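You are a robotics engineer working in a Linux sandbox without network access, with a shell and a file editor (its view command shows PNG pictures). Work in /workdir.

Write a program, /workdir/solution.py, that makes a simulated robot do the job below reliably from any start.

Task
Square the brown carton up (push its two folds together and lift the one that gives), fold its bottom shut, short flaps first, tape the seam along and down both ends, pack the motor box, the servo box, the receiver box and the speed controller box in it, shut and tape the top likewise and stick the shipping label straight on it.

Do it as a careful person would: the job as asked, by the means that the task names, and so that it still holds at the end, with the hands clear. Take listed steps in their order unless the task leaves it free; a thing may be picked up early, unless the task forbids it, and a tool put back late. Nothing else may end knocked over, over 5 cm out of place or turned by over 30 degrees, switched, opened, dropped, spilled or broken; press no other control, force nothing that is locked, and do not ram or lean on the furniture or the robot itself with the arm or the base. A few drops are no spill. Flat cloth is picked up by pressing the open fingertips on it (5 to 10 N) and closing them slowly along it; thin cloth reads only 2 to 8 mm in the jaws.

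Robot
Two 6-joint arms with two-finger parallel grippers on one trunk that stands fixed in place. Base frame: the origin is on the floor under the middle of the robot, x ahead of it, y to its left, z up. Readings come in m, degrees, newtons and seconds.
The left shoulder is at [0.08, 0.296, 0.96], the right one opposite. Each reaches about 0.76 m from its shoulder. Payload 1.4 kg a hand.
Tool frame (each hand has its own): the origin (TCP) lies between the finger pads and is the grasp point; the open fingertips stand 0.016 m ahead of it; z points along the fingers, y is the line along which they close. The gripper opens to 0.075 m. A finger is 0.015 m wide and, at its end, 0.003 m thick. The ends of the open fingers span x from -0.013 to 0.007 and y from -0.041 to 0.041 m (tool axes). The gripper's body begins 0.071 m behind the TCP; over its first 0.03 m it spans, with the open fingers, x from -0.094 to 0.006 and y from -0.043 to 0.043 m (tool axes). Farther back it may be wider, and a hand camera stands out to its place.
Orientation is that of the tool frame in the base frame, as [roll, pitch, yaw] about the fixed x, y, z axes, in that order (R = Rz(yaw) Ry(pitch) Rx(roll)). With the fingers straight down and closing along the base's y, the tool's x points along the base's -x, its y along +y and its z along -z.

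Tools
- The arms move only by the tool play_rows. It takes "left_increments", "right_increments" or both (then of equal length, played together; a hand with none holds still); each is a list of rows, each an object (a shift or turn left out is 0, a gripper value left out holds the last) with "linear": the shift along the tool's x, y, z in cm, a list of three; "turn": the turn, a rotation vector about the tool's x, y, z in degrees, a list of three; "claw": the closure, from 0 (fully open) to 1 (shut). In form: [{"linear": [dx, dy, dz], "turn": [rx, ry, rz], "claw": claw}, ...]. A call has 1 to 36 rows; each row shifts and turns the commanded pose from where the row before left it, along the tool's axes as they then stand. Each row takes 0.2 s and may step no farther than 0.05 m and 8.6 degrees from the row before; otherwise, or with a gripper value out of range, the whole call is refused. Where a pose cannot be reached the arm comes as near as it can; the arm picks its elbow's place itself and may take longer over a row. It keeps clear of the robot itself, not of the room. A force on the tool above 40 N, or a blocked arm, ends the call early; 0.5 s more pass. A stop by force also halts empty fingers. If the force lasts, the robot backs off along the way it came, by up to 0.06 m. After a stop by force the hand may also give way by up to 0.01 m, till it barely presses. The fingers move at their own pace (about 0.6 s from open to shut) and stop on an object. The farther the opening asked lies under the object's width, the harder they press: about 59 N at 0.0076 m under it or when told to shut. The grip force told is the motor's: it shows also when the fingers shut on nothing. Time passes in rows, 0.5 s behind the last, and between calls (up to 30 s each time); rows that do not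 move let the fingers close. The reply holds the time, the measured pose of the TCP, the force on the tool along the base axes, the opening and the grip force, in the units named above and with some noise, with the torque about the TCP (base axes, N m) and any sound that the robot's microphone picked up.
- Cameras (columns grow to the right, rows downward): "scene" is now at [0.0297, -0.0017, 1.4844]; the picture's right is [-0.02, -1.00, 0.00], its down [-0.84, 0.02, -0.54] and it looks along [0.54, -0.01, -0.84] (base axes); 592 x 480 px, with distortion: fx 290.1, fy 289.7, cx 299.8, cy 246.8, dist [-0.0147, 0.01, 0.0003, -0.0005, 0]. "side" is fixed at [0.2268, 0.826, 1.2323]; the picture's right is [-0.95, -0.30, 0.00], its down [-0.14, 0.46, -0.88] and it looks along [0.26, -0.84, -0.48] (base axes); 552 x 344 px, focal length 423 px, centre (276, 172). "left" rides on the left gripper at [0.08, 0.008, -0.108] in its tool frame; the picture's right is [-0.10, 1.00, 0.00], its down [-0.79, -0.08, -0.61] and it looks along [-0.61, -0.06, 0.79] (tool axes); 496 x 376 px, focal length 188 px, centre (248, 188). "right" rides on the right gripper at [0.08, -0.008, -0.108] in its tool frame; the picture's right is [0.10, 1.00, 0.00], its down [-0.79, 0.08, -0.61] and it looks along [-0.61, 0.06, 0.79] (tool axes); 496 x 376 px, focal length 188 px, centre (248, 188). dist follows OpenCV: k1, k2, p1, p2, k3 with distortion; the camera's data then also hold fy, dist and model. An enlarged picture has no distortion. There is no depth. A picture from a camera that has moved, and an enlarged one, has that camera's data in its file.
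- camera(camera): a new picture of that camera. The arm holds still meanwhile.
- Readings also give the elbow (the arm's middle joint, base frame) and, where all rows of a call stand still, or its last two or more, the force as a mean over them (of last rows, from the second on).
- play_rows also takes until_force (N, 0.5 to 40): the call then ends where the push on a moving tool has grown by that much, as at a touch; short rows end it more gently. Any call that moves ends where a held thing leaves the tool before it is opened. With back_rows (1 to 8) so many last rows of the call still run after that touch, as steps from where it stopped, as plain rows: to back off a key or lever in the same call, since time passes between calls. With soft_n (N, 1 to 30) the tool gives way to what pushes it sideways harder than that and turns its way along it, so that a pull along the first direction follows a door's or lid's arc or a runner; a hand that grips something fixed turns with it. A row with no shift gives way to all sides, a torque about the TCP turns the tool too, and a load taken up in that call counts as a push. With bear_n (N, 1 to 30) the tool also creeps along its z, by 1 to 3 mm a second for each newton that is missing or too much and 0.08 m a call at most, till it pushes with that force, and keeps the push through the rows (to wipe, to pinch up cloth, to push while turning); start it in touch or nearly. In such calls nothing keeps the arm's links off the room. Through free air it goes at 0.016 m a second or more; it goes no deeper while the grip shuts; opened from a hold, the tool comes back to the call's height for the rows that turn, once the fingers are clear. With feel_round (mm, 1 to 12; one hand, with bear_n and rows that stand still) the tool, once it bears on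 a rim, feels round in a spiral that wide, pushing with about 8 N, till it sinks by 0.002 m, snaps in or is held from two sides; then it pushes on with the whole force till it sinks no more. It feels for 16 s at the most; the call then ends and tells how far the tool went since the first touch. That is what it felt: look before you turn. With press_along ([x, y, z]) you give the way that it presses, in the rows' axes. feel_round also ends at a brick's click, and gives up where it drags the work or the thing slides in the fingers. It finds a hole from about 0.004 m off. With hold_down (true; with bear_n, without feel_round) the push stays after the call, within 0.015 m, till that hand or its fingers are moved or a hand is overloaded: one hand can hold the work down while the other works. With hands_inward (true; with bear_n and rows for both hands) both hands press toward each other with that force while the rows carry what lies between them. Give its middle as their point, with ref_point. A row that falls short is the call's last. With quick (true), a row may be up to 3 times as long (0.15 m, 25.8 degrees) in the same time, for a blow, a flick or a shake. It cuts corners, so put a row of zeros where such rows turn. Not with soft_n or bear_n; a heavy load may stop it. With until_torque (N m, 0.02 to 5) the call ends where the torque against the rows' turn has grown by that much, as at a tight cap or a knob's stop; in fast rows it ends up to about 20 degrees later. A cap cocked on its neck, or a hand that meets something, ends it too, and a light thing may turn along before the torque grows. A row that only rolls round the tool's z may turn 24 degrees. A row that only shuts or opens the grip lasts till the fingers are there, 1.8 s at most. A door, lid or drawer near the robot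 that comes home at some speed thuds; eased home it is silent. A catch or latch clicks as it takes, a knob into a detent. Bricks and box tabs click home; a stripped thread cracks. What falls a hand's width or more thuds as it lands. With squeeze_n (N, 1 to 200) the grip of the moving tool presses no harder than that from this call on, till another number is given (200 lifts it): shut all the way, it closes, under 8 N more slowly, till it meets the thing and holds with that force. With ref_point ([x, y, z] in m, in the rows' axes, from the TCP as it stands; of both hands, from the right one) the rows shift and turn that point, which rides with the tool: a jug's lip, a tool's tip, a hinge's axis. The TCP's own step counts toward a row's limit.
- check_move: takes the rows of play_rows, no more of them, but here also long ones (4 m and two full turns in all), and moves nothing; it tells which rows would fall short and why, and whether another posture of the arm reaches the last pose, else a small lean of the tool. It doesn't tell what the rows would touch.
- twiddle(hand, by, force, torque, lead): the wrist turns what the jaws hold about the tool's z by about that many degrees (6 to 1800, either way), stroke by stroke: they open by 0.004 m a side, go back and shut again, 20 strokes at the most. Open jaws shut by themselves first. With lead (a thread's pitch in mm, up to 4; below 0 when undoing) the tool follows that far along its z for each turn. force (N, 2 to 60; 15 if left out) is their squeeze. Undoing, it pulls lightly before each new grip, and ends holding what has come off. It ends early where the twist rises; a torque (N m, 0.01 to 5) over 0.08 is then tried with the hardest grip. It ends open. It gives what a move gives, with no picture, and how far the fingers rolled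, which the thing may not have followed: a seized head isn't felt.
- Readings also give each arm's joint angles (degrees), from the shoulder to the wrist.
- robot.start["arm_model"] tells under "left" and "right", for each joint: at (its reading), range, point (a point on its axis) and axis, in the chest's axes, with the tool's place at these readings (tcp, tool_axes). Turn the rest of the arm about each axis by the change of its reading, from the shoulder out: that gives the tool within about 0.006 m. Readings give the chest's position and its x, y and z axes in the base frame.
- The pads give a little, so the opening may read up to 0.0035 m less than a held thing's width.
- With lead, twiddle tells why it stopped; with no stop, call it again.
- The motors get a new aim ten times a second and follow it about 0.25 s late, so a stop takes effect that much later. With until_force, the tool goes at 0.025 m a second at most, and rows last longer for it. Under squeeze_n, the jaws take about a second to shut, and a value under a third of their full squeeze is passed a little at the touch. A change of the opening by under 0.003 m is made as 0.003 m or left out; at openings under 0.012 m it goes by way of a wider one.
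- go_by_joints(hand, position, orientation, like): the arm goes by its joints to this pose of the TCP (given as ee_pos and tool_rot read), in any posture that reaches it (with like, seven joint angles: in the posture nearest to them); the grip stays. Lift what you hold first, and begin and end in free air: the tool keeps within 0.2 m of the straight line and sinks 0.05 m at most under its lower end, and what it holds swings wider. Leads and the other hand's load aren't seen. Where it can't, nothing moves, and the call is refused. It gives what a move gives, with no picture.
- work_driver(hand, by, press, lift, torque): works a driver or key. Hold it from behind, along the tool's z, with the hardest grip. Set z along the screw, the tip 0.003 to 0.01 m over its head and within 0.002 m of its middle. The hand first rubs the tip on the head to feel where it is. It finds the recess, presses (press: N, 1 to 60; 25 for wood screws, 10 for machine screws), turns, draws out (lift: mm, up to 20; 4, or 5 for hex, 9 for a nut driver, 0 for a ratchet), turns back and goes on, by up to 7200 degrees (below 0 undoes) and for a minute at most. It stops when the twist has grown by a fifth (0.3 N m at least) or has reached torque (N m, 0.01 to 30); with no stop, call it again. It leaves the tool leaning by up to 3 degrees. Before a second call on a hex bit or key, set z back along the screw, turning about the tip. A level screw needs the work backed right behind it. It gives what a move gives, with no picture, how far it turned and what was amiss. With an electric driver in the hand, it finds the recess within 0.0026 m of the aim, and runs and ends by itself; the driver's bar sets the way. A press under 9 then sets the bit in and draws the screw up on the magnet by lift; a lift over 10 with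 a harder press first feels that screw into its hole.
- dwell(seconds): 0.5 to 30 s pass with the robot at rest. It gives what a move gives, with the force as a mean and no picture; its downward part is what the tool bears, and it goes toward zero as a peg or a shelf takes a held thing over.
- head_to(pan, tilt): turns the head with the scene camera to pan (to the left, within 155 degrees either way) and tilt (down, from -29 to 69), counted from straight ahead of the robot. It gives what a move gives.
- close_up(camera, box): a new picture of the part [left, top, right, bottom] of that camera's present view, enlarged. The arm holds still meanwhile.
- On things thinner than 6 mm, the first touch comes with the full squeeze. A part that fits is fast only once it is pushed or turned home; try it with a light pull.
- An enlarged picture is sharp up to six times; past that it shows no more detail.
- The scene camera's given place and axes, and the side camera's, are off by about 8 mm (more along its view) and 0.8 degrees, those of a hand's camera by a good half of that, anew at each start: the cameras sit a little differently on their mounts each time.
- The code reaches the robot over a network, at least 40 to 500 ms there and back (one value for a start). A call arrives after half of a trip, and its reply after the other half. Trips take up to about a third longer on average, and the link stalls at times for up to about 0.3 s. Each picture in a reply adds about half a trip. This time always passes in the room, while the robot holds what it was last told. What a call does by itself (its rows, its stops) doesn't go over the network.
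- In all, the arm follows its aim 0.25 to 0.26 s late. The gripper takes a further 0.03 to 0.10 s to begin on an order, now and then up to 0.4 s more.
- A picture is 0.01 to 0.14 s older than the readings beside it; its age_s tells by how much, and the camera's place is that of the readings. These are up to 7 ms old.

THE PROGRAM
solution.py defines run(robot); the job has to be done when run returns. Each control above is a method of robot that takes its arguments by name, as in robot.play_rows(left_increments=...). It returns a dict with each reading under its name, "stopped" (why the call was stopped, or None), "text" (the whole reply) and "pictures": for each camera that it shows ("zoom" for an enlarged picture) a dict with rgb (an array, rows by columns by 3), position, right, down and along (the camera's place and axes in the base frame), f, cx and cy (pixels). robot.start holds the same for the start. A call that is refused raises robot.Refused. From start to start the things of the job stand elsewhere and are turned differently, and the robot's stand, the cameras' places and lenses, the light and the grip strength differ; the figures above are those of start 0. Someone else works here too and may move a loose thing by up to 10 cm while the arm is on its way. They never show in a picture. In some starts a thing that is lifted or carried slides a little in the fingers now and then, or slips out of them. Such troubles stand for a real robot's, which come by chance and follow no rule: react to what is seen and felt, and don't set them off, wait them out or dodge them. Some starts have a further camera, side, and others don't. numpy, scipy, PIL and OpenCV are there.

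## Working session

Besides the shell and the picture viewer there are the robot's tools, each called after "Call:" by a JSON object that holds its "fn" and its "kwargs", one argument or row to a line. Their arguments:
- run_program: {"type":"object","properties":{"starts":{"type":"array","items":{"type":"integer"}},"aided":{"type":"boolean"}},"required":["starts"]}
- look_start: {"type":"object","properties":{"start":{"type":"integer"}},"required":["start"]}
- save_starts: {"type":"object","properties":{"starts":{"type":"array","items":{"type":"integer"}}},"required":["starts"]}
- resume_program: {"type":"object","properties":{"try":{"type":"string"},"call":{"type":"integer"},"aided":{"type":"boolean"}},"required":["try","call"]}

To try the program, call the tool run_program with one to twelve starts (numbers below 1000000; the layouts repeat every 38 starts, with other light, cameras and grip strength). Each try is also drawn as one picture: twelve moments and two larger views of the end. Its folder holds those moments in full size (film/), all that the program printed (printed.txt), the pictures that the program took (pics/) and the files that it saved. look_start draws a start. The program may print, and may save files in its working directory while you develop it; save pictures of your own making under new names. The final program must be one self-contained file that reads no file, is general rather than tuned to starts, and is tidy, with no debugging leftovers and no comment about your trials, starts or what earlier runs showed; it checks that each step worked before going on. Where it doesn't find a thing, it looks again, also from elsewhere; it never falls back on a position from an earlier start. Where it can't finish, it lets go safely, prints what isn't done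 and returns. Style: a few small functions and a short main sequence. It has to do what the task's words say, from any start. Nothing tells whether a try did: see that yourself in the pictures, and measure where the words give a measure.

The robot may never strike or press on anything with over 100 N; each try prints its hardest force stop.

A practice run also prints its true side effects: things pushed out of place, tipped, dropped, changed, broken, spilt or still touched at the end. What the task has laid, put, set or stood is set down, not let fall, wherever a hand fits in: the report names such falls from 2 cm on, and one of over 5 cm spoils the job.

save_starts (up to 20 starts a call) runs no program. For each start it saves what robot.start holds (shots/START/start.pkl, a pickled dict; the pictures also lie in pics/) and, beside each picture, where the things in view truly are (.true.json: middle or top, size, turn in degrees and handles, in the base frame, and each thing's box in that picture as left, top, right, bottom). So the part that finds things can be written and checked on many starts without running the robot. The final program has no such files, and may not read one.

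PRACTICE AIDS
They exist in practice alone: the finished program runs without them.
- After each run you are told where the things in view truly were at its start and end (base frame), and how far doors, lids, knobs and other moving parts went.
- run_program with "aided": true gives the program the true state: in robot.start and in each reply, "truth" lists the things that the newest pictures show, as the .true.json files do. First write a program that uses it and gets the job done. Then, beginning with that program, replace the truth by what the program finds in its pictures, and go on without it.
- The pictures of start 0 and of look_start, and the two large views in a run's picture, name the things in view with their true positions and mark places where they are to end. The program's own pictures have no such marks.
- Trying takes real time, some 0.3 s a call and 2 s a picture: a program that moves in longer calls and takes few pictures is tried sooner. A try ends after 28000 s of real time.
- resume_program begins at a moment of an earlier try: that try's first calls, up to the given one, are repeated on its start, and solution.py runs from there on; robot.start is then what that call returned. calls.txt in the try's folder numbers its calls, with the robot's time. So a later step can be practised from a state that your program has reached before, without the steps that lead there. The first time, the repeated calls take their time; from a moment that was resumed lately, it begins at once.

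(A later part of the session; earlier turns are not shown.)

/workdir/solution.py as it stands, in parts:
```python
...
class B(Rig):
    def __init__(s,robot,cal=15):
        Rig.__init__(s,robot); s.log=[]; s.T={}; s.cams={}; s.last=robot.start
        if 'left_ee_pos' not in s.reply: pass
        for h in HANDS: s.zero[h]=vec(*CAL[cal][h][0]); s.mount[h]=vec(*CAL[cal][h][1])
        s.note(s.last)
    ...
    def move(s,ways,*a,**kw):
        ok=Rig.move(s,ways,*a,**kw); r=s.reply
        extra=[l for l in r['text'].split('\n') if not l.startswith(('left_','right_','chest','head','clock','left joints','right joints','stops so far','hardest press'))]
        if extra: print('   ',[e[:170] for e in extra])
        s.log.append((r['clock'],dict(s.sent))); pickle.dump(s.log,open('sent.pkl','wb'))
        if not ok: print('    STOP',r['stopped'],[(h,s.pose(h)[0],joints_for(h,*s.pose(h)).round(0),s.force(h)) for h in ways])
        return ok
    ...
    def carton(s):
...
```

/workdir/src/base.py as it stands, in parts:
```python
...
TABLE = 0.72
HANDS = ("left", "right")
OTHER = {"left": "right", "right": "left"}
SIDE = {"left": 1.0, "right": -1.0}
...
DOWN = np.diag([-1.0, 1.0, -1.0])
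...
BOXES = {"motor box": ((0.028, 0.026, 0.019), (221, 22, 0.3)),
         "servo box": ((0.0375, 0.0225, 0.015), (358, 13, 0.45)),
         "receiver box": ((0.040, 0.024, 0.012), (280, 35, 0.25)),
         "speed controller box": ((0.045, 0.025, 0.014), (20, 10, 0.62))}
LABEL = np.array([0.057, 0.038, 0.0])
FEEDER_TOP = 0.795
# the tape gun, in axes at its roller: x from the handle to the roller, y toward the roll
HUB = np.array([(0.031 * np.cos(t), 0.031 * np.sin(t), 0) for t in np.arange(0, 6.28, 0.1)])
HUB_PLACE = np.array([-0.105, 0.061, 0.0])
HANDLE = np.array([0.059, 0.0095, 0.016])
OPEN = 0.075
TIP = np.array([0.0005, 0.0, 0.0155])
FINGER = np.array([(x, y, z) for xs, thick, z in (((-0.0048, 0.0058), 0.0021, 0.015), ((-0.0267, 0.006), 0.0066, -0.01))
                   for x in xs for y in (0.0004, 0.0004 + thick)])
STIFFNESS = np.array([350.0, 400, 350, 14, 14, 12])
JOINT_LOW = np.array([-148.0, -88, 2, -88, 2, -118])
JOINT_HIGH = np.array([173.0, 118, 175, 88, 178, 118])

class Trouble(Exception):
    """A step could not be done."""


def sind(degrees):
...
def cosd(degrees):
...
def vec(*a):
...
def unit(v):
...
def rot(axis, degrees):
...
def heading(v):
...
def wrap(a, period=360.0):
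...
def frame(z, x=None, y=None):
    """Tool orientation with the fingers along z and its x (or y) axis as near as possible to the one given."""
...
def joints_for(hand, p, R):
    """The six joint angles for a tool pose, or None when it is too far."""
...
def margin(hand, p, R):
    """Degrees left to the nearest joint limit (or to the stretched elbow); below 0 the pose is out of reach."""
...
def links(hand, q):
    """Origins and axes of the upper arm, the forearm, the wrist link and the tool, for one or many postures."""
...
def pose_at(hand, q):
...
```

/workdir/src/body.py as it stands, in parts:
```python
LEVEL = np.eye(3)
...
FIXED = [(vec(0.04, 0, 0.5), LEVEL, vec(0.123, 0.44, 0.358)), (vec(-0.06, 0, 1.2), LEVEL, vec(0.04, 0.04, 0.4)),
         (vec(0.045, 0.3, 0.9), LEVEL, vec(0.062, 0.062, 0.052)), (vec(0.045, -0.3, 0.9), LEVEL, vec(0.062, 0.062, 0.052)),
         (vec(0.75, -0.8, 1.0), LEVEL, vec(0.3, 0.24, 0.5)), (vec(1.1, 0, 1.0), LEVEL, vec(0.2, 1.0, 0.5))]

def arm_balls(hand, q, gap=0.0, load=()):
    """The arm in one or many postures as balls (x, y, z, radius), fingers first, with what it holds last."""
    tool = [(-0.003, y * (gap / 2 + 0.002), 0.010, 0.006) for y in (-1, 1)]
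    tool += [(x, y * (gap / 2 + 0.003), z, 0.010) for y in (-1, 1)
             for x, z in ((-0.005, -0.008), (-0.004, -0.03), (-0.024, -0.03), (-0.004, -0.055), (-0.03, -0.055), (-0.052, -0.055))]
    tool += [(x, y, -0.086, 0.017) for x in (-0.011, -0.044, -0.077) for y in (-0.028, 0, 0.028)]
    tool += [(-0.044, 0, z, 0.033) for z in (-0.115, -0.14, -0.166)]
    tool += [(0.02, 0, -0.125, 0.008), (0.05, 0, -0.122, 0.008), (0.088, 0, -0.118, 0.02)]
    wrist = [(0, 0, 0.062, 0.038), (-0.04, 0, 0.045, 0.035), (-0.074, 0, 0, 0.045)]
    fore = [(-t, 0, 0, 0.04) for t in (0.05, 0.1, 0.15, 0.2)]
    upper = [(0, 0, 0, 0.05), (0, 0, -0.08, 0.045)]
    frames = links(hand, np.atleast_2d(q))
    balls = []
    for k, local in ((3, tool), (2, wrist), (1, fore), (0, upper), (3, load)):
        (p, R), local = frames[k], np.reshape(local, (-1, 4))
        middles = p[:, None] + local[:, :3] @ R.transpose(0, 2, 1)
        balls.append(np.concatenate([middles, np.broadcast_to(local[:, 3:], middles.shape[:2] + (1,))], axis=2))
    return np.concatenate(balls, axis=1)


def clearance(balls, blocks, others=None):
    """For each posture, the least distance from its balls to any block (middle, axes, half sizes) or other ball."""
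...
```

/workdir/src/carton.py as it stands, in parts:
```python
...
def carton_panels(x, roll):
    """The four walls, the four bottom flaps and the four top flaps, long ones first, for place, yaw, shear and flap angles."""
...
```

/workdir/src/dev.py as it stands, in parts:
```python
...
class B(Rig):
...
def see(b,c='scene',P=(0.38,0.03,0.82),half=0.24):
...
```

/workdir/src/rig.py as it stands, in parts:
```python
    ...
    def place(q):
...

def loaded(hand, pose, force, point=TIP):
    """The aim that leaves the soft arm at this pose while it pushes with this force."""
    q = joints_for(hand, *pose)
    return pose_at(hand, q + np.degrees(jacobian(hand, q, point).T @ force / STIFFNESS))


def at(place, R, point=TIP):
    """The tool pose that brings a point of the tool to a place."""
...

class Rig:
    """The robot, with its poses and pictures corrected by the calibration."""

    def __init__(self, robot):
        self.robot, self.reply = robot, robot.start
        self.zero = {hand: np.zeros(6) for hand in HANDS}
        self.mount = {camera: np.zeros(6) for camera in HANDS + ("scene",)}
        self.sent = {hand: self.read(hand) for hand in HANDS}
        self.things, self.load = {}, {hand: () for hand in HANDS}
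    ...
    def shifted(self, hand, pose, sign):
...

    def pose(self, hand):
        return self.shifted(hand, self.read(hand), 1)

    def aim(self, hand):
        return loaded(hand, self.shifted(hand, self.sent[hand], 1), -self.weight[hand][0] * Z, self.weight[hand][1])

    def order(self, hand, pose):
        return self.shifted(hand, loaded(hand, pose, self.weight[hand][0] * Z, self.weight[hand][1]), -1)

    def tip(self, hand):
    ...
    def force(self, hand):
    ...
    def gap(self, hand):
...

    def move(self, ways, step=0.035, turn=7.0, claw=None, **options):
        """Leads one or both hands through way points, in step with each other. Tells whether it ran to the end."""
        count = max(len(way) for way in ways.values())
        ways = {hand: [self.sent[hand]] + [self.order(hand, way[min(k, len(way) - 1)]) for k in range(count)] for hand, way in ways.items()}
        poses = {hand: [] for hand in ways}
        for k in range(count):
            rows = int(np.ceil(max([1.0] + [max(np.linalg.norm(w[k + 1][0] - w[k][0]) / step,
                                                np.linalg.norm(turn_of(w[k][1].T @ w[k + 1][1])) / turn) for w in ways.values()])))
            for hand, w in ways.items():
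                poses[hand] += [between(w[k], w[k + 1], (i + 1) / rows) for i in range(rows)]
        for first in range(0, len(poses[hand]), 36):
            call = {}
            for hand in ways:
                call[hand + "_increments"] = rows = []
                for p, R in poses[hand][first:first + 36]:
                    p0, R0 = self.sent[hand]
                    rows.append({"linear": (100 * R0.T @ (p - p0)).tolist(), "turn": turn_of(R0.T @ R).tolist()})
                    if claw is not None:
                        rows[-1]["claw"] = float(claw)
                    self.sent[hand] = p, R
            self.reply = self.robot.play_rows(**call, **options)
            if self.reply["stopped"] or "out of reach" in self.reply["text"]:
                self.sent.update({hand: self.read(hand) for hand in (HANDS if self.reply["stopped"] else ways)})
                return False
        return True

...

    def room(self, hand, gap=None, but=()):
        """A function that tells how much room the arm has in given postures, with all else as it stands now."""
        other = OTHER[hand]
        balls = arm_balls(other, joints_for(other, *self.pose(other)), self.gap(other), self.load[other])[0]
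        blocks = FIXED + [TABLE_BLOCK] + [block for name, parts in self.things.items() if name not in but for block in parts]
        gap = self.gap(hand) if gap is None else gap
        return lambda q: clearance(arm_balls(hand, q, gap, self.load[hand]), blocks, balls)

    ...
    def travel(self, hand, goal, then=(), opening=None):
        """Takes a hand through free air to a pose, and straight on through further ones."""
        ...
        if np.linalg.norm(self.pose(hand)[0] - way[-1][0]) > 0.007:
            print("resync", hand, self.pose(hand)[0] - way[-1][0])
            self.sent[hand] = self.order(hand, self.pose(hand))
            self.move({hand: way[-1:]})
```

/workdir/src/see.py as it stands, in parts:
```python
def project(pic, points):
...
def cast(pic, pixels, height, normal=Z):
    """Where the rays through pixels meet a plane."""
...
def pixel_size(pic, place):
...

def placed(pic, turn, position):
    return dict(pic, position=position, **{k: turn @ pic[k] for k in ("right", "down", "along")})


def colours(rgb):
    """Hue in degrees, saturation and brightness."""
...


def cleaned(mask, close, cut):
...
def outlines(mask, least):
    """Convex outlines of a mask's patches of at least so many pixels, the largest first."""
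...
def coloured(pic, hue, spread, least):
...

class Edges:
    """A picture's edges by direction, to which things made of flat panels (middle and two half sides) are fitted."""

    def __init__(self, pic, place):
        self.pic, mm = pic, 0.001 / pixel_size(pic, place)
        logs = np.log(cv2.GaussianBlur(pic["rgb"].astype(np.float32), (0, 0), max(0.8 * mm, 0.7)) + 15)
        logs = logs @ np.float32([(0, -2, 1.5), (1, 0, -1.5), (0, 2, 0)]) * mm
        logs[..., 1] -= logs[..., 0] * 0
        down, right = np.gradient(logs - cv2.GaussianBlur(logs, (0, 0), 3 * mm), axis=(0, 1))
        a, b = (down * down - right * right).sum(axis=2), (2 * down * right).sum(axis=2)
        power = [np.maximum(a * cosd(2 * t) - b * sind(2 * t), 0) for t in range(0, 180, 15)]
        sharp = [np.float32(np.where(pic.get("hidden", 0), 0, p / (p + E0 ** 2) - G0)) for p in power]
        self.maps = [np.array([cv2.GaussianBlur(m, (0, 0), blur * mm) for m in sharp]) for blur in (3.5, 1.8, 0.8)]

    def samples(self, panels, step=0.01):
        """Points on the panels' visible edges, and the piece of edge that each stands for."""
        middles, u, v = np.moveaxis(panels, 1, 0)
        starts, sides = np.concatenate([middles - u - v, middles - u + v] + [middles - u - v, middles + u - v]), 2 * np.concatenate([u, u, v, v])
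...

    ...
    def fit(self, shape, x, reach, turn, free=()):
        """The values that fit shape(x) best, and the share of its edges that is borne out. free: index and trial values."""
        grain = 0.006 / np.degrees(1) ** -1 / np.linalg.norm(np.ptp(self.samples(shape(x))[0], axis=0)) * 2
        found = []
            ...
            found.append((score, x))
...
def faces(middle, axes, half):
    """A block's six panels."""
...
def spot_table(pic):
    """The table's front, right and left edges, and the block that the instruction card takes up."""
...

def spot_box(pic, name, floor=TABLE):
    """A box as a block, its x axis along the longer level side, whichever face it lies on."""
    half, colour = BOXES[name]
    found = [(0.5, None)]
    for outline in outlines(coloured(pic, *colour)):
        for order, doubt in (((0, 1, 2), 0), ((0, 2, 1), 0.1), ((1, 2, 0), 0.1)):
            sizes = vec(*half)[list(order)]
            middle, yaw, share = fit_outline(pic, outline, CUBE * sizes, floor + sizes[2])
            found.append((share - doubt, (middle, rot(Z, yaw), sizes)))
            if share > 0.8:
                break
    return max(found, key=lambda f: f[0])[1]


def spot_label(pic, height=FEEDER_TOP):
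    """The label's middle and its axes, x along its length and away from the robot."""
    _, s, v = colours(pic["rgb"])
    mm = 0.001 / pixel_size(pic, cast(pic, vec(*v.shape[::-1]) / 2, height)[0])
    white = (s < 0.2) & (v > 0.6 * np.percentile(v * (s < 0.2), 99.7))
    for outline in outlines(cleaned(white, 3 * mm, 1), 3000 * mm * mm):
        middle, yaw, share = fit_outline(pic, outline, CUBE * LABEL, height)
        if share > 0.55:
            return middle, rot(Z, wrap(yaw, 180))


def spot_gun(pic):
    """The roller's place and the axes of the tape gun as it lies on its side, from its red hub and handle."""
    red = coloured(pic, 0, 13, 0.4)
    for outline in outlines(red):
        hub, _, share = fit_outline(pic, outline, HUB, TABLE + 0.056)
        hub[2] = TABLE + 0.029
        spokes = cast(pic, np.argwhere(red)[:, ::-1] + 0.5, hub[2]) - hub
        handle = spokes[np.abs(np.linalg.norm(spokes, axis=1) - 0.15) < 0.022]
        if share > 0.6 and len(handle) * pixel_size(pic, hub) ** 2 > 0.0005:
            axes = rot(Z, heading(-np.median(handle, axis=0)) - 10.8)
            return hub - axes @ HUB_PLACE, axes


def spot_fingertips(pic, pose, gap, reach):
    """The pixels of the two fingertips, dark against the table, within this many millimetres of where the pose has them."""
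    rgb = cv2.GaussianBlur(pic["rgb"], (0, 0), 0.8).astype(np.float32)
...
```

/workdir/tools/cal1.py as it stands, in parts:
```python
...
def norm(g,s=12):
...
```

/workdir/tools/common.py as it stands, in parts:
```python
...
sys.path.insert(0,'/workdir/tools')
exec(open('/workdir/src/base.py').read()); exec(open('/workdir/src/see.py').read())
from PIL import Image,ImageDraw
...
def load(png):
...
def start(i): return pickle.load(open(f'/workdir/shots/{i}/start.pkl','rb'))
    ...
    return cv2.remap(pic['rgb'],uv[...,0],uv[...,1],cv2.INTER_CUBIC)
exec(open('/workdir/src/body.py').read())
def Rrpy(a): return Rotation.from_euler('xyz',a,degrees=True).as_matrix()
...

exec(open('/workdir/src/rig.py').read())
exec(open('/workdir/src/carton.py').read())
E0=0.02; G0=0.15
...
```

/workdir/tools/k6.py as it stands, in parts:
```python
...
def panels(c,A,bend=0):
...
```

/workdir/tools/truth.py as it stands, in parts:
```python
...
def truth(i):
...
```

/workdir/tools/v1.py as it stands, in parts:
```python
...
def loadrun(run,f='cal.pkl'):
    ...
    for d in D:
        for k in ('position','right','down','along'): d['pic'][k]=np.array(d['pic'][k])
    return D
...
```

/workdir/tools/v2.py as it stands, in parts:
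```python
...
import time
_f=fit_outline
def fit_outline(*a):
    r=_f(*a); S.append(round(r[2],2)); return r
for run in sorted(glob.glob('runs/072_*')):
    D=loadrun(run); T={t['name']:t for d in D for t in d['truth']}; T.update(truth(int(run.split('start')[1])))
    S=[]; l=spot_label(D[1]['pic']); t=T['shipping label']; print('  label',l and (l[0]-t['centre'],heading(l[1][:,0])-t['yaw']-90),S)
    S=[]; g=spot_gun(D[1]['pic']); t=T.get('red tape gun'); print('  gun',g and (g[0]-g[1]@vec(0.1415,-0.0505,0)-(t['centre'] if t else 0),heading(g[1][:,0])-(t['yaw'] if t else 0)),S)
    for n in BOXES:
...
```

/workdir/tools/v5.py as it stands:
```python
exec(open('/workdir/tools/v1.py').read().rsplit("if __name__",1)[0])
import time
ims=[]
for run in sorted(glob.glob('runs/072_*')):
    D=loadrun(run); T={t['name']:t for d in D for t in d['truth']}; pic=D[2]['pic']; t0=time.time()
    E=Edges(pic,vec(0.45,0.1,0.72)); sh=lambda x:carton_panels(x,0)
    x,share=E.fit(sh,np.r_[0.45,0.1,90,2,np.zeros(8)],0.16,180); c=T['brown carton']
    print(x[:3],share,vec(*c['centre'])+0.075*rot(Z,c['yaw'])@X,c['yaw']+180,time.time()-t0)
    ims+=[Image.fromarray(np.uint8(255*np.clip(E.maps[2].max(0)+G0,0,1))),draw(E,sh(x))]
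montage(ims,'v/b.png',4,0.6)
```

```bash
cd /workdir; python3 - <<'E'
s=open('src/see.py').read()
a=s.index('    def __init__(self, pic, place):'); b=s.index('    def samples(')
s=s[:a]+'''    def __init__(self, pic, place):
        self.pic, mm = pic, 0.001 / pixel_size(pic, place)

        def blurred(image, width):
            return cv2.GaussianBlur(image, (0, 0), max(width * mm, 0.6))
        logs = np.log(blurred(pic["rgb"].astype(np.float32), 0.9) + 15) @ np.float32([(0, 0, 1.5), (1, -2, -1.5), (0, 2, 0)])
        down, right = np.gradient((logs - blurred(logs, 4)) * np.float32(mm), axis=(0, 1))
        a, b = (down * down - right * right).sum(axis=2), (2 * down * right).sum(axis=2)
        scale = cv2.dilate(np.hypot(a, b), np.ones((int(5 * mm) | 1,) * 2)) + E0 ** 2
        lines = [np.float32(np.maximum(a * cosd(2 * t) - b * sind(2 * t), 0) / scale) for t in range(0, 180, 15)]
        shown = cv2.erode(pic["shown"], np.ones((3, 3)))
        self.maps = [np.array([(np.hypot(1, width) * (blurred(m, width) - blurred(m, 9)) - G0) * shown for m in lines], np.float32) for width in (3.2, 1.7, 0.8)]

'''+s[b:]
s=s.replace("grain = 0.006 / np.degrees(1) ** -1 / np.linalg.norm(np.ptp(self.samples(shape(x))[0], axis=0)) * 2","grain = np.degrees(0.014 / np.linalg.norm(np.ptp(self.samples(shape(x))[0], axis=0)))")
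a=s.index('def spot_box('); b=s.index('def spot_fingertips(')
s=s[:a]+'''def spot_box(pic, name, floor=TABLE):
    """A box as a block, its x axis along the longer level side, whichever face it lies on."""
    half, colour = BOXES[name]
    mask, found = coloured(pic, *colour), [(0.2, None)]
    for outline in outlines(mask, 60):
        middle = cast(pic, (outline.min(axis=0) + outline.max(axis=0)) / 2, floor + half[2])[0]
        if not 0.0012 < cv2.contourArea(np.float32(outline)) * pixel_size(pic, middle) ** 2 < 0.011:
            continue
        edges = Edges(cropped(pic, middle, 0.09), middle)
        for order, doubt in (((0, 1, 2), 1), ((0, 2, 1), 0.8), ((1, 2, 0), 0.8)):
            sizes = vec(*half)[list(order)]

            def block(x):
                return vec(x[0], x[1], floor + sizes[2]), rot(Z, x[2]), sizes
            x, share = edges.fit(lambda x: faces(*block(x)), vec(*middle[:2], 0), 0.016, 90)
            found.append((doubt * share * overlap(pic, mask, faces(*block(x)), outline), block(x)))
    return max(found, key=lambda f: f[0])[1]


def spot_label(pic, height=FEEDER_TOP):
    """The label's middle and its axes, x along its length and away from the robot."""
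    _, s, v = colours(pic["rgb"])
    mm = 0.001 / pixel_size(pic, cast(pic, vec(*v.shape[::-1]) / 2, height)[0])
    white = cleaned((s < 0.2) & (v > 0.6 * np.percentile(v * (s < 0.2), 99.7)), 7 * mm, 14 * mm)
    for outline in outlines(white, 3000 * mm * mm):
        middle = cast(pic, (outline.min(axis=0) + outline.max(axis=0)) / 2, height)[0]

        def sheet(x):
            return np.array([(vec(x[0], x[1], height), *(rot(Z, x[2]) * LABEL).T[:2])])
        x, share = Edges(cropped(pic, middle, 0.11), middle).fit(sheet, vec(*middle[:2], 0), 0.016, 90)
        if overlap(pic, white, sheet(x), outline) > 0.75:
            return sheet(x)[0, 0], rot(Z, wrap(x[2], 180))


def spot_gun(pic):
    """The roller's place and the axes of the tape gun as it lies on its side, from its red hub and handle."""
    red = coloured(pic, 0, 13, 0.4)
    for outline in outlines(red, 100):
        rim = np.float32(cast(pic, outline, TABLE + 0.058)[:, :2] * 1000)
        hub, radius = cv2.minEnclosingCircle(rim)
        hub = vec(hub[0] / 1000, hub[1] / 1000, TABLE + 0.029)
        spokes = cast(pic, np.argwhere(red)[:, ::-1] + 0.5, hub[2]) - hub
        handle = spokes[np.abs(np.linalg.norm(spokes, axis=1) - 0.15) < 0.022]
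        if abs(radius - 35) < 4 and cv2.contourArea(rim) > 2.7 * radius ** 2 and len(handle) * pixel_size(pic, hub) ** 2 > 0.0005:
            axes = rot(Z, heading(-np.median(handle, axis=0)) - 10.8)
            return hub - axes @ HUB_PLACE, axes


'''+s[b:]
s=s.replace('''def colours(rgb):''','''def frame_round(pic, place, half):
    """The part of a picture (left, top, right, bottom) that shows this much to each side of a place."""
    size, middle = vec(*pic["rgb"].shape[1::-1]), project(pic, place)[0]
    reach = half / pixel_size(pic, place) * vec(1, 0.85)
    return np.r_[np.clip(middle - reach, 0, size - 16), np.clip(middle + reach, 16, size)].astype(int)


def cropped(pic, place, half):
    left, top, right, bottom = frame_round(pic, place, half)
    return dict(pic, cx=pic["cx"] - left, cy=pic["cy"] - top, **{key: pic[key][top:bottom, left:right] for key in ("rgb", "shown")})


def colours(rgb):''')
s=s.replace('''class Edges:''','''def covered(pic, corners):
    """The mask of what the hull of these corners covers."""
    return cv2.fillConvexPoly(np.zeros_like(pic["shown"]), cv2.convexHull(np.int32(16 * (corners - 0.5))), 1, cv2.LINE_8, 4) * pic["shown"]


def overlap(pic, mask, panels, outline):
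    """How well a convex thing's panels and a patch's outline cover each other, from 0 to 1."""
    corners = np.concatenate([panels[:, 0] + i * panels[:, 1] + j * panels[:, 2] for i in (-1, 1) for j in (-1, 1)])
    thing, patch = covered(pic, project(pic, corners)), covered(pic, outline)
    return (thing & patch).sum() / max((thing | patch).sum(), 1)


class Edges:''').replace('overlap(pic, mask, panels, outline)','overlap(pic, panels, outline)').replace('overlap(pic, mask, faces','overlap(pic, faces').replace('overlap(pic, white, sheet','overlap(pic, sheet')
open('src/see.py','w').write(s)

s=open('src/rig.py').read()
a=s.index('class Rig:'); b=s.index('    def pose(self, hand):')
s=s[:a]+'''def sag(hand, q):
    """How far the links give under their own weight, as degrees in each joint."""
    (elbow, _), (knuckle, _), (wrist, _), (p, R) = links(hand, q + np.vstack([np.zeros(6), 0.01 * np.eye(6)]))
    energy = (5.9 * (p + R @ vec(-0.035, 0, -0.1)) + 4.4 * wrist + 9.8 * knuckle + 11.8 * elbow)[:, 2]
    return FLEX * (energy[1:] - energy[0]) / np.radians(0.01)


def true_pose(hand, q, error):
    """Where the tool is for a posture (with its sag), given the joints' zero errors and the arm's shift in millimetres."""
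    p, R = pose_at(hand, q + error[:6])
    return p + error[6:] / 1000, R


def remounted(pic, error, read=(np.zeros(3), LEVEL), true=(np.zeros(3), LEVEL)):
    """A picture whose camera is corrected for the error of its mount (degrees, millimetres) and of the hand that bears it."""
    turn = true[1] @ Rotation.from_rotvec(error[:3], degrees=True).as_matrix() @ read[1].T
    position = true[0] + true[1] @ (read[1].T @ (vec(*pic["position"]) - read[0]) + error[3:] / 1000)
    return dict(pic, position=position, **{key: turn @ pic[key] for key in ("right", "down", "along")})


class Rig:
    """The robot, with its poses and pictures corrected by the calibration, and what it knows of the things round it."""

    def __init__(self, robot):
        self.robot, self.reply, self.view = robot, robot.start, None
        self.error = {hand: np.zeros(9) for hand in HANDS}
        self.mount = {camera: np.zeros(6) for camera in HANDS + ("scene",)}
        self.sent = {hand: self.read(hand) for hand in HANDS}
        self.things, self.load = {}, {hand: () for hand in HANDS}
        self.weight = {hand: (0.0, TIP) for hand in HANDS}

    def read(self, hand):
        return vec(*self.reply[hand + "_ee_pos"]), Rotation.from_euler("xyz", self.reply[hand + "_tool_rot"], degrees=True).as_matrix()

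    def posture(self, hand, pose):
        q = reached(hand, pose)
        return q + sag(hand, q)

'''+s[b:]
s=s.replace('''        return self.shifted(hand, self.read(hand), 1)
''','''        return true_pose(hand, self.posture(hand, self.read(hand)), self.error[hand])
''').replace('''        return loaded(hand, self.shifted(hand, self.sent[hand], 1), -self.weight[hand][0] * Z, self.weight[hand][1])
''','''        pose = true_pose(hand, self.posture(hand, self.sent[hand]), self.error[hand])
        return loaded(hand, pose, -self.weight[hand][0] * Z, self.weight[hand][1])
''').replace('''        return self.shifted(hand, loaded(hand, pose, self.weight[hand][0] * Z, self.weight[hand][1]), -1)
''','''        p, R = loaded(hand, pose, self.weight[hand][0] * Z, self.weight[hand][1])
        q = reached(hand, (p - self.error[hand][6:] / 1000, R)) - self.error[hand][:6]
        return pose_at(hand, q - sag(hand, q))
''').replace('''def loaded(hand, pose, force, point=TIP):
    """The aim that leaves the soft arm at this pose while it pushes with this force."""
    q = joints_for(hand, *pose)
''','''def reached(hand, pose):
    q = joints_for(hand, *pose)
    if q is None:
        raise Trouble("the %s hand cannot reach %s" % (hand, pose[0].round(2)))
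    return q


def loaded(hand, pose, force, point=TIP):
    """The aim that leaves the soft arm at this pose while it pushes with this force."""
    q = reached(hand, pose)
    if not np.any(force):
        return pose
''')
s=s.replace('''    def room(self, hand, gap=None, but=()):
        """A function that tells how much room the arm has in given postures, with all else as it stands now."""
        other = OTHER[hand]
        balls = arm_balls(other, joints_for(other, *self.pose(other)), self.gap(other), self.load[other])[0]
''','''    def balls(self, hand):
        return arm_balls(hand, reached(hand, self.pose(hand)), self.gap(hand), self.load[hand])[0]

    def room(self, hand, gap=None, but=()):
        """A function that tells how much room the arm has in given postures, with all else as it stands now."""
        balls = self.balls(OTHER[hand])
''').replace('''            print("resync", hand, self.pose(hand)[0] - way[-1][0])
''','').replace("**options)\n\n\n    def balls","**options)\n\n    def balls")
s=s.rstrip('\n')+'''

    def picture(self, camera, place=None, half=None):
        """A new picture, enlarged round a place if one is given, with a mask of what the arms leave to be seen."""
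        if place is None:
            pic = self.robot.camera(camera=camera)["pictures"][camera]
        else:
            box = frame_round(self.view if camera == "scene" else self.picture(camera), place, half)
            pic = self.robot.close_up(camera=camera, box=box.tolist())["pictures"]["zoom"]
        pic = remounted(pic, self.mount[camera], *([] if camera == "scene" else [self.read(camera), self.pose(camera)]))
        pic["shown"] = np.ones(pic["rgb"].shape[:2], np.uint8)
        for ball in np.concatenate([self.balls(hand) for hand in HANDS]):
            if pixel_size(pic, ball[:3]) * pic["f"] > 0.04 + ball[3]:
                cv2.circle(pic["shown"], np.int32(project(pic, ball[:3])[0]).tolist(), int((ball[3] + 0.003) / pixel_size(pic, ball[:3])), 0, -1)
        return pic
'''
open('src/rig.py','w').write(s)
s=open('src/see.py').read()
a=s.index('def placed('); b=s.index('def frame_round(')
open('src/see.py','w').write(s[:a]+s[b:])
s=open('src/base.py').read()
s=s.replace("JOINT_LOW =","FLEX = np.array([0, -0.11, 0, -0.8, -0.8, 0])\nJOINT_LOW =",1)
s=s.replace("HUB = np.array([(0.031 * np.cos(t), 0.031 * np.sin(t), 0) for t in np.arange(0, 6.28, 0.1)])\n","")
s=s.replace("(20, 10, 0.62)","(21, 10, 0.64)")
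s=s.replace("FEEDER_TOP = 0.795\n","FEEDER_TOP = 0.795\nE0, G0 = 0.02, 0.06\n")
open('src/base.py','w').write(s)
E
sed -i '/^E0=/d' tools/common.py
sed -i "s/        for k in ('position','right','down','along'): d\['pic'\]\[k\]=np.array(d\['pic'\]\[k\])/&\n        d['pic'].setdefault('shown',np.ones(d['pic']['rgb'].shape[:2],np.uint8))/" tools/v1.py
sed -i 's/^_f=fit_outline/_f=Edges.fit/; s/^def fit_outline(\*a):/def fit(*a):/; s/    r=_f(\*a); S.append(round(r\[2\],2)); return r/    r=_f(*a); S.append(round(r[1],2)); return r\nEdges.fit=fit/' tools/v2.py
python3 tools/v2.py 2>&1 | sed 's/np.float64//g; s/array//g'; python3 tools/v5.py
```

```text
  label (([-0.0082, -0.0103,  0.    ]), (-0.2915235622666046)) [(0.28)]
  gun (([-0.0125, -0.0173,  0.    ]), (-1.635529184798358)) []
   motor box None [(0.2), (0.13), (0.14), (0.1), (0.14), (0.15)] 0.36
   servo box None [(0.19), (0.2), (0.1)] 0.17
   receiver box None [(0.15), (0.05), (0.04)] 0.18
   speed controller box None [(0.17), (0.06), (0.01)] 0.19
  label (([-0.0148, -0.0117,  0.    ]), (0.316581454039806)) [(0.08), (0.29)]
  gun (([0.492 , 0.6139, 0.749 ]), (8.278025638927765)) []
   motor box None [(0.18), (0.1), (0.1)] 0.18
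   servo box None [(0.12), (0.06), (0.05)] 0.17
   receiver box None [(0.12), (0.1), (0.04)] 0.18
   speed controller box None [(0.18), (0.07), (0.04), (0.11), (0.09), (0.01)] 0.36
  label (([0.0081, 0.001 , 0.    ]), (-1.1033096652992072)) [(0.17)]
  gun (([0.5212, 0.5764, 0.749 ]), (3.3233764439252163)) []
   motor box (([-0.005 , -0.0015,  0.    ]), (-0.8), ([0.028, 0.026, 0.019])) [(0.25), (0.16), (0.12)] 0.17
   servo box None [(0.16), (0.15), (0.05)] 0.18
   receiver box None [(0.2), (0.1), (0.03)] 0.17
   speed controller box None [(0.2), (0.09), (0.03), (0.09), (0.09), (0.05)] 0.36
  label (([0.0054, 0.0055, 0.    ]), (1.4069297187575245)) [(0.16)]
  gun (([0.0006, 0.0033, 0.    ]), (-0.9597088806864846)) []
   motor box (([0.0076, 0.0034, 0.    ]), (1.3), ([0.028, 0.026, 0.019])) [(0.28), (0.22), (0.19)] 0.18
   servo box None [(0.15), (0.06), (0.07)] 0.18
   receiver box None [(0.2), (0.14), (0.04)] 0.17
   speed controller box (([0.0074, 0.0024, 0.    ]), (1.0), ([0.045, 0.025, 0.014])) [(0.28), (0.08), (0.05), (0.07), (0.07), (0.04)] 0.37
[  0.515    0.0225 120.0785] 0.13947780594585807 [0.5195 0.03   0.722 ] 120.0 11.447102308273315
[ 0.4682  0.2017 90.0568] 0.13116301031590316 [0.475 0.21  0.722] 90.0 10.151379585266113
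[ 0.3668  0.0518 85.5803] 0.10609880376874138 [0.3678 0.0522 0.722 ] 86.0 8.751268863677979
[ 0.366   0.0682 88.0132] 0.12209608242554831 [0.3601 0.0661 0.722 ] 87.0 7.937802791595459
```

```bash
cd /workdir; df -h . | tail -1; cat > src/look.py <<'E'


def panel_block(panel):
    middle, u, v = panel
    return middle, np.column_stack([unit(u), unit(v), unit(np.cross(u, v))]), vec(np.linalg.norm(u), np.linalg.norm(v), 0.002)


def note(rig, name, found):
    """Remembers where a thing is, and the blocks that the arms must keep out of."""
    rig.seen[name] = found
    if name == "tape gun":
        rig.things[name] = [(found[0] + found[1] @ middle, found[1], half) for middle, half in GUN_BLOCKS]
    elif name == "label":
        rig.things["feeder"] = [(found[0] + found[1] @ vec(0.015, 0, -0.037), found[1], vec(0.073, 0.06, 0.039))]
    else:
        rig.things[name] = [found]
    return found


def park(rig, hands=HANDS):
    for hand in hands:
        if np.abs(reached(hand, rig.pose(hand)) - AWAY).max() > 8:
            rig.travel(hand, pose_at(hand, AWAY))


def table_views(rig):
    park(rig)
    return [rig.picture("scene", vec(0.5, y, TABLE), 0.34) for y in (-0.22, 0.1, 0.45)]


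def other_views(rig):
    """Pictures of the whole table, from the head and then from each hand."""
    yield from table_views(rig)
    for hand, y in itertools.product(HANDS, (0.35, 0.1)):
        rig.travel(hand, (vec(0.3, y * SIDE[hand], 1.02), rot(Y, -20) @ rot(Z, 180 * 0) @ DOWN))
        pic = rig.picture(hand)
        park(rig)
        yield pic


def find(rig, name, pictures=None):
    """Looks for the gun, the label or a box: in the pictures given or where it was last, and then elsewhere."""
    spot = {"tape gun": spot_gun, "label": spot_label}.get(name, lambda pic: spot_box(pic, name))
    if pictures is None:
        pictures = [rig.picture("scene", rig.things.get(name, [rig.seen[name]])[0][0], 0.24 if name == "tape gun" else 0.16)]
    for pic in itertools.chain(pictures, other_views(rig)):
        found = spot(pic)
        if found is not None:
            return note(rig, name, found)
    raise Trouble("the %s is not to be seen" % name)


def note_carton(rig, x, roll):
    rig.carton, rig.roll = x, roll
    rig.things["carton"] = [panel_block(panel) for panel in carton_panels(x, roll)]


def survey(rig):
    pictures = table_views(rig)
    rig.edges, card = spot_table(rig.picture("scene", vec(0.5, 0.1, TABLE), 0.8))
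    for name in ("tape gun", "label", *BOXES):
        find(rig, name, pictures)
    middle = vec(0.47, 0.1, TABLE)
    x, share = Edges(pictures[1], middle).fit(lambda x: carton_panels(x, 0), np.r_[middle[:2], 90, 2, np.zeros(8)], 0.17, 180)
    note_carton(rig, x, 0)
    rig.things["card"] = [card]
    rig.things.pop("unknown", None)


def fingertip_misfit(pic, pose, gap, pixels):
    """In millimetres."""
    tips = pose[0] + ((FINGER[:4].mean(axis=0) + gap / 2 * Y) * [(1, -1, 1), (1, 1, 1)]) @ pose[1].T
    return ((project(pic, tips) - pixels) * 1000 * pixel_size(pic, pose[0])).ravel()


def show_fingers(rig, hand):
    """Shows the open fingers to the head camera in many postures, and sets the hand's own camera by them."""
    sightings = []
    for posture in SHOWN:
        rig.travel(hand, pose_at(hand, vec(*posture)), opening=OPEN)
        pose, gap = rig.pose(hand), rig.gap(hand)
        pic = rig.picture("scene", pose[0], 0.11)
        pixels = spot_fingertips(pic, pose, gap, 36)
        if pixels is not None:
            sightings.append((hand, rig.posture(hand, rig.read(hand)), pic, gap, pixels))
        if not rig.mount[hand].any():
            own = rig.picture(hand, pose[0] + pose[1] @ TIP, 0.065)
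            pixels = spot_fingertips(own, pose, gap, 14)
            if pixels is not None:
                rig.mount[hand] = least_squares(lambda e: np.r_[fingertip_misfit(remounted(own, e, pose, pose), pose, gap, pixels) / 0.3,
                                                                e / CAMERA_DOUBT * 2], np.zeros(6)).x
    park(rig, [hand])
    if len(sightings) < 7:
        raise Trouble("the %s fingers are not to be seen" % hand)
    return sightings


def adjust(rig, sightings, touches):
    """Fits the head camera's place and the arms' errors to the fingertips seen and the table felt."""
    def misfit(x):
        error = dict(zip(HANDS, x[6:].reshape(2, 9)))
        seen = [fingertip_misfit(remounted(pic, x[:6]), true_pose(hand, q, error[hand]), *rest) for hand, q, pic, *rest in sightings]
        felt = [1000 * (lowest(true_pose(hand, q, error[hand])) - height) for hand, q, height in touches]
        return np.r_[np.ravel(seen) / 0.6, np.ravel(felt) / 0.6, x / np.r_[CAMERA_DOUBT, ARM_DOUBT, ARM_DOUBT]]
    x = least_squares(misfit, np.zeros(24), method="lm").x
    x = least_squares(misfit, x, loss="soft_l1", f_scale=2, max_nfev=8).x
    rig.mount["scene"], rig.error = x[:6], dict(zip(HANDS, x[6:].reshape(2, 9)))


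def lowest(pose):
    """The height of the lowest corner of the shut fingertips."""
    return pose[0][2] + (np.vstack([FINGER[:4], FINGER[:4] * (1, -1, 1)]) @ pose[1][2]).min()


def table_spots(rig, wish, edge=0.04):
    """Places on the table, the nearest to a wish first."""
    front, right, left = rig.edges
    spots = np.array(list(itertools.product(np.arange(front + edge, 0.66, 0.015), np.arange(right + edge, left - edge, 0.015), [TABLE])))
    return spots[np.argsort(np.linalg.norm(spots[:, :2] - wish[:2], axis=1))]


def touch_table(rig, hand, wish):
    """Sets the shut fingertips lightly on a free spot of the table. Tells the posture and the height that it stands for."""
    blocks = [block for parts in rig.things.values() for block in parts]
    for spot in table_spots(rig, wish):
        outward = unit((spot - vec(0.06, 0.3 * SIDE[hand], 0)) * (1, 1, 0))
        R = frame(outward * sind(35) - Z * cosd(35), x=-outward)
        if margin(hand, *at(spot, R)) > 6 and clearance(arm_balls(hand, reached(hand, at(spot, R))), blocks)[0] > 0.025:
            rig.travel(hand, at(spot + 0.05 * Z, R), opening=0)
            rig.move({hand: [at(spot + 0.015 * Z, R)]})
            for depth in (0.008, 0.016, 0.024):
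                rig.move({hand: [at(spot - depth * Z, R)]}, step=0.006)
                short = rig.tip(hand)[2] - spot[2] + depth
                if short > 0.008:
                    break
            touch = hand, rig.posture(hand, rig.read(hand)), TABLE - 0.13 * short
            rig.move({hand: [at(spot + 0.05 * Z, R)]})
            return [touch] if short > 0.008 else []
    return []


def calibrate(rig):
    rig.reply = rig.robot.head_to(pan=10, tilt=55)
    rig.things["unknown"] = UNKNOWN
    park(rig)
    rig.view = rig.picture("scene")
    sightings = [sighting for hand in HANDS for sighting in show_fingers(rig, hand)]
    adjust(rig, sightings, [])
    survey(rig)
    touches = []
    for hand in HANDS:
        touches += touch_table(rig, hand, vec(0.3, 0.33 * SIDE[hand])) + touch_table(rig, hand, vec(0.6, 0.1 * SIDE[hand]))
        park(rig, [hand])
    adjust(rig, sightings, touches)
    survey(rig)
E
python3 - <<'E'
s=open('/workdir/src/base.py').read()
s=s.replace('''

class Trouble''','''CAMERA_DOUBT = np.array([0.6, 0.6, 0.6, 6, 6, 6])
ARM_DOUBT = np.array([0.7, 0.7, 0.7, 2.5, 2.5, 2.5, 8, 8, 8])
# postures: out of the head camera's way, and those in which the fingertips stand out against the table
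AWAY = np.array([-85.0, 0, 95, 80, 90, 0])
SHOWN = [(2, 44, 91, 38, 39, 53), (15, 57, 70, 75, 54, 14), (35, 34, 65, 72, 68, 1), (2, 47, 91, 54, 17, 7),
         (14, -13, 145, -6, 33, -61), (4, 6, 139, -16, 31, 41), (-1, 14, 149, -34, 23, 55), (14, 45, 71, 64, 83, 89),
         (79, 44, 83, 16, 168, -41), (75, 65, 62, 9, 157, -47), (59, 58, 109, -67, 143, -106), (71, 21, 139, -8, 163, -81)]


class Trouble''',1)
s=s.replace("HANDLE = np.array([0.059, 0.0095, 0.016])\n","GUN_BLOCKS = np.array([((-0.105, 0.061, 0), (0.062, 0.062, 0.03)), ((-0.225, 0.033, 0), (0.07, 0.012, 0.018)), ((-0.02, 0.02, 0), (0.04, 0.045, 0.03))])\n")
open('/workdir/src/base.py','w').write(s)
s=open('/workdir/src/body.py').read()
s=s.replace('''

def arm_balls''','''UNKNOWN = [(vec(0.6, 0.1, 0.38), LEVEL, vec(0.45, 0.8, 0.385)), (vec(0.6, 0.5, 0.4), LEVEL, vec(0.28, 0.3, 0.4)),
           (vec(0.8, 0.05, 0.85), LEVEL, vec(0.18, 0.4, 0.13))]


def arm_balls''',1)
open('/workdir/src/body.py','w').write(s)
s=open('/workdir/src/rig.py').read()
s=s.replace("        self.things, self.load = {}, {hand: () for hand in HANDS}\n","        self.seen, self.things, self.load = {}, {}, {hand: () for hand in HANDS}\n        self.edges = self.carton = self.roll = None\n")
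open('/workdir/src/rig.py','w').write(s)
E
cat > src/harness.py <<'E'


# ---------------- development only ----------------
import pickle, glob, traceback, time, os
np.set_printoptions(precision=4, suppress=True, linewidth=200, legacy='1.25')
class H: calls = 0; album = []; truth = {}; fresh = {}; tag = ''; logs = {}; verbose = False
class Spy:
    def __init__(s, robot): s.robot, s.start, s.Refused = robot, robot.start, robot.Refused
    def __getattr__(s, name):
        def call(**kw):
            H.calls += 1
            r = getattr(s.robot, name)(**kw)
            if r.get('pictures'):
                H.fresh = {t['name']: t for t in r.get('truth') or []}; H.truth.update(H.fresh)
            elif 'clock' in r:
                H.clock = r['clock']
                extra = [l[:150] for l in r['text'].split('\n') if l and not l.startswith(('left_', 'right_', 'chest', 'head', 'clock', 'left joints', 'right joints', 'stops so far', 'hardest press'))]
                if extra or r.get('stopped'): print('   #%d' % H.calls, H.tag, r.get('stopped'), extra)
            return r
        return call
def say(*a): print('   #%d' % H.calls, *[np.round(x, 4) if isinstance(x, (float, np.ndarray)) else x for x in a])
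_picture = Rig.picture
def picture(rig, camera, place=None, half=None):
    pic = _picture(rig, camera, place, half)
    H.album.append(dict(tag=H.tag, call=H.calls, camera=camera, truth=H.fresh, pic=dict(pic, rgb=cv2.imencode('.jpg', pic['rgb'][..., ::-1], [1, 97])[1], shown=cv2.imencode('.png', pic['shown'])[1])))
    return pic
Rig.picture = picture
def spy_on(name, report):
    f = globals()[name]
    def g(*a, **k):
        r = f(*a, **k); report(r, *a, **k); return r
    globals()[name] = g
def r_note(r, rig, name, found):
    t = H.truth.get({'tape gun': 'red tape gun', 'label': 'shipping label'}.get(name, name))
    p = found[0] - (found[1] @ vec(0.1415, -0.0505, 0) if name == 'tape gun' else 0)
    if H.verbose or t and np.linalg.norm(p - t['centre']) > 0.005 and H.tag != 'calibrate':
        say('note', name, p, t and (1000 * (p - t['centre'])).round(), t and round(wrap(heading(found[1][:, 0]) - t['yaw'] - 90 * (name == 'label'), 180)))
spy_on('note', r_note)
spy_on('adjust', lambda r, rig, s, t: H.logs.update(sightings=[(h, q, dict(p, rgb=None, shown=None), g, u) for h, q, p, g, u in s], touches=t, error=rig.error, mount=rig.mount))
def snapshot(rig, k):
    pickle.dump(dict(step=k, calls=H.calls, rig={a: b for a, b in rig.__dict__.items() if a not in ('robot', 'reply', 'view')}, view=dict(rig.view, rgb=np.zeros(rig.view['rgb'].shape, bool)), truth=H.truth), open('snap%02d.pkl' % k, 'wb'))
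def run(robot):
    spy = Spy(robot); first = 0
    if 'RESUME' in globals():
        if 'left_ee_pos' not in robot.start: robot.start.update(spy.dwell(seconds=0.5))
        snap = pickle.load(open(glob.glob('/workdir/runs/%03d_start%d/snap%02d.pkl' % RESUME)[0], 'rb'))
        rig = Rig(spy); rig.__dict__.update(snap['rig']); rig.view = snap['view']; first = snap['step']; H.calls += snap['calls']; H.truth = snap['truth']
    else: rig = Rig(spy)
    try:
        for k, step in list(enumerate(STEPS))[first:globals().get('LAST', 99)]:
            H.tag = step.__name__; t0 = time.process_time(); step(rig); snapshot(rig, k + 1)
            print('== %d %s done: call %d, clock %d, cpu %d' % (k + 1, H.tag, H.calls, H.clock, time.process_time() - t0))
    except Exception:
        print('FAILED in', H.tag, 'call', H.calls, ' | '.join(l.strip() for l in traceback.format_exc().split('\n')[-12:] if 'line' in l or 'Trouble' in l or 'Error' in l or 'Refused' in l).replace('File "/workdir/solution.py", ', ''))
    pickle.dump((H.album, H.logs), open('album.pkl', 'wb'))
E
cat > build.sh <<'E'
#!/bin/sh
# build.sh [python line for the harness]
cd /workdir; cat src/base.py src/body.py src/see.py src/carton.py src/rig.py src/look.py src/steps.py src/harness.py > solution.py; echo "$1" >> solution.py; python3 -m py_compile solution.py; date
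E
echo 'STEPS=[calibrate]' > src/steps.py; sed -i 's/\[(0.2, None)\]/[(0.06, None)]/' src/see.py; ./build.sh "H.verbose=False"
```

```text
/dev/vda        252G  2.5G   79G   3% /
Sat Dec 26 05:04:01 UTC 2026
```

Call:
{"fn": "run_program", "kwargs": {
  "starts": [15],
  "aided": true
}}

```text
start 15: the program ran to its end; ended at 156 s after 65 calls; force stops 0; side effects: none; picture: runs/073_start15/film.png
truly, at the start (base frame, m): brown carton middle [0.373, 0.127, 0.722], turned -94.0 degrees; motor box middle [0.569, -0.27, 0.739], turned -101.0 degrees; brown carton inside top [0.328, 0.13, 0.798], turned -94.0 degrees; servo box middle [0.447, -0.374, 0.735], turned 75.0 degrees; receiver box middle [0.429, -0.224, 0.732], turned 34.0 degrees; speed controller box middle [0.54, -0.132, 0.734], turned -75.0 degrees; shipping label middle [0.555, 0.377, 0.795], turned -91.0 degrees; brown carton left wall middle [0.375, 0.157, 0.728], turned to 2.0 degrees (shut 90.0, open 0.0); brown carton left bottom flap middle [0.29, 0.162, 0.728], turned to 0.0 degrees (shut 90.0, open 0.0); brown carton front bottom flap middle [0.284, 0.133, 0.722], turned to 0.0 degrees (shut 90.0, open 0.0); brown carton left top flap middle [0.46, 0.152, 0.728], turned to 0.0 degrees (shut 90.0, open 0.0); brown carton front top flap middle [0.462, 0.122, 0.722], turned to 0.0 degrees (shut 90.0, open 0.0); brown carton back wall middle [0.364, -0.022, 0.731], turned to 178.0 degrees (shut 90.0, open 0.0); brown carton back bottom flap middle [0.275, -0.017, 0.731], turned to 0.0 degrees (shut 90.0, open 0.0); brown carton back top flap middle [0.452, -0.028, 0.731], turned to 0.0 degrees (shut 90.0, open 0.0); brown carton right wall middle [0.362, -0.053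, 0.724], turned to 2.0 degrees (shut 90.0, open 0.0)
truly, at the end (base frame, m): brown carton middle [0.373, 0.127, 0.722], turned -94.0 degrees; motor box middle [0.569, -0.27, 0.739], turned -101.0 degrees; brown carton inside top [0.328, 0.13, 0.798], turned -94.0 degrees; servo box middle [0.447, -0.374, 0.735], turned 75.0 degrees; receiver box middle [0.429, -0.224, 0.732], turned 34.0 degrees; speed controller box middle [0.54, -0.132, 0.734], turned -75.0 degrees; shipping label middle [0.555, 0.377, 0.795], turned -91.0 degrees; brown carton left bottom flap middle [0.29, 0.162, 0.728], turned to 0.0 degrees (shut 90.0, open 0.0); brown carton left wall middle [0.375, 0.157, 0.728], turned to 2.0 degrees (shut 90.0, open 0.0); brown carton front bottom flap middle [0.284, 0.133, 0.722], turned to 0.0 degrees (shut 90.0, open 0.0); brown carton left top flap middle [0.46, 0.152, 0.728], turned to 0.0 degrees (shut 90.0, open 0.0); label feeder middle [0.581, 0.376, 0.757], turned -91.0 degrees; brown carton front top flap middle [0.462, 0.122, 0.722], turned to 0.0 degrees (shut 90.0, open 0.0); red tape gun middle [0.516, 0.576, 0.749], turned 6.0 degrees; brown carton back bottom flap middle [0.275, -0.017, 0.731], turned to 0.0 degrees (shut 90.0, open 0.0); brown carton back wall middle [0.364, -0.022, 0.731], turned to 178.0 degrees (shut 90.0, open 0.0)
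truly, parts that move: brown carton left wall turns from 90 (shut) to 0 (open) degrees: 2 at the start, 2 to 2 on the way, 2 at the end; brown carton left bottom flap turns from 90 (shut) to 0 (open) degrees: 0 at the start, 0 to 0 on the way, 0 at the end; brown carton front bottom flap turns from 90 (shut) to 0 (open) degrees: 0 at the start, 0 to 0 on the way, 0 at the end; brown carton left top flap turns from 90 (shut) to 0 (open) degrees: 0 at the start, 0 to 0 on the way, 0 at the end; brown carton front top flap turns from 90 (shut) to 0 (open) degrees: 0 at the start, 0 to 0 on the way, 0 at the end; brown carton back wall turns from 90 (shut) to 0 (open) degrees: 178 at the start, 178 to 178 on the way, 178 at the end; brown carton back bottom flap turns from 90 (shut) to 0 (open) degrees: 0 at the start, 0 to 0 on the way, 0 at the end; brown carton back top flap turns from 90 (shut) to 0 (open) degrees: 0 at the start, 0 to 0 on the way, 0 at the end
   #65 calibrate None ["left hand out of reach, approached as far as the arm can: row 15 (row 15: the arm would meet the robot's body; short by 0.005 m and 1.0 degrees)"]
FAILED in calibrate call 65 File "solution.py", line 780, in calibrate | File "solution.py", line 757, in touch_table | File "solution.py", line 611, in travel | raise Trouble("the %s arm was stopped on its way" % hand) | <run_path>.Trouble: the left arm was stopped on its way
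```

```bash
cd /workdir; tail -3 runs/073_start15/calls.txt | cut -c1-400; cat tools/bodyfit.py | head -30; grep -l check_move exp/*; cat > tools/t1.py <<'E'
exec(open('/workdir/tools/common.py').read())
for x in (0.27,0.29,0.31,0.33):
  spot=vec(x,0.33,0.77); hand='left'
  outward = unit((spot - vec(0.06, 0.3 * SIDE[hand], 0)) * (1, 1, 0)); R = frame(outward * sind(35) - Z * cosd(35), x=-outward)
  q=joints_for(hand,*at(spot,R)); B=arm_balls(hand,q)[0]; k=[clearance(b[None,None],FIXED)[0] for b in B]; print(q.round(),np.argmin(k),min(k),B[np.argmin(k)])
E
python3 tools/t1.py
```

```text
63 138.3 s close_up
64 138.8 s close_up
65 156.2 s play_rows
exec(open('/workdir/tools/common.py').read())
import re
d=pickle.load(open('runs/028_start15/body.pkl','rb'))
free=[];hit=[]
for q0,q,t in d:
    ts=np.linspace(0,1,31)[1:]
    if 'other arm' in t: continue
    if 'every row' in t: k=31
    else: k=int(re.search(r'\(row (\d+):',t).group(1))
    for i in range(max(1,k-3),min(k,31)): free.append(arm_balls('right',*pose_at('right',q0+(q-q0)*ts[i-1]),0.038))
    if k<=30: hit.append((arm_balls('right',*pose_at('right',q0+(q-q0)*ts[k-1]),0.038),q0+(q-q0)*ts[k-1]))
free=[f for f in free if f is not None]; hit=[h for h in hit if h[0] is not None]
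print(len(free),len(hit))

from scipy.optimize import differential_evolution
F=np.array(free); H=np.array([h[0] for h in hit])
def dist(B,x):
    top,front,px,pr,br,bt,bx=x
    r=B[...,3]
    out=np.maximum(np.abs(B[...,:3]-vec(front-0.3,0,top-0.3))-vec(0.3,0.45,0.3),0); d1=np.linalg.norm(out,axis=-1)-r
    d2=np.hypot(B[...,0]-px,B[...,1])-pr-r
    d3=np.hypot(np.maximum(np.hypot(B[...,0]-bx,np.abs(B[...,1])-0.3)-br,0),np.maximum(B[...,2]-bt,0))-r
    return np.stack([d1.min(-1),d2.min(-1),d3[...,:-1].min(-1)],-1)
def cost(x):
    return np.minimum(np.maximum(-dist(F,x).min(-1),0),0.02).sum()+np.minimum(np.maximum(dist(H,x).min(-1),0),0.02).sum()*2
r=differential_evolution(cost,[(0.8,0.95),(0.1,0.25),(-0.1,0.05),(0.01,0.1),(0.03,0.1),(0.9,1.1),(0.04,0.1)],seed=1,maxiter=60,popsize=10)
print(r.x,r.fun)
a,b=dist(F,r.x),dist(H,r.x)
print(np.sort(a.min(-1))[:20].round(3)); print(np.sort(b.min(-1))[-20:].round(3)); print(np.bincount(b.argmin(-1)))
pic=load('runs/028_start15/pics/188_scene.png')
exp/e15.py
[ -8. -11. 173. -17.  90.  -0.] 28 -0.04883114026813605 [0.1232 0.309  0.8292 0.02  ]
[ -7.  -6. 169. -18.  90.   0.] 28 -0.04000303371751614 [0.143  0.3108 0.8292 0.02  ]
[ -7.  -1. 165. -19.  90.  -0.] 28 -0.020192261841472058 [0.1628 0.3123 0.8292 0.02  ]
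[ -6.   3. 160. -19.  90.  -0.] 28 -0.0003415324472656571 [0.1827 0.3136 0.8292 0.02  ]
```

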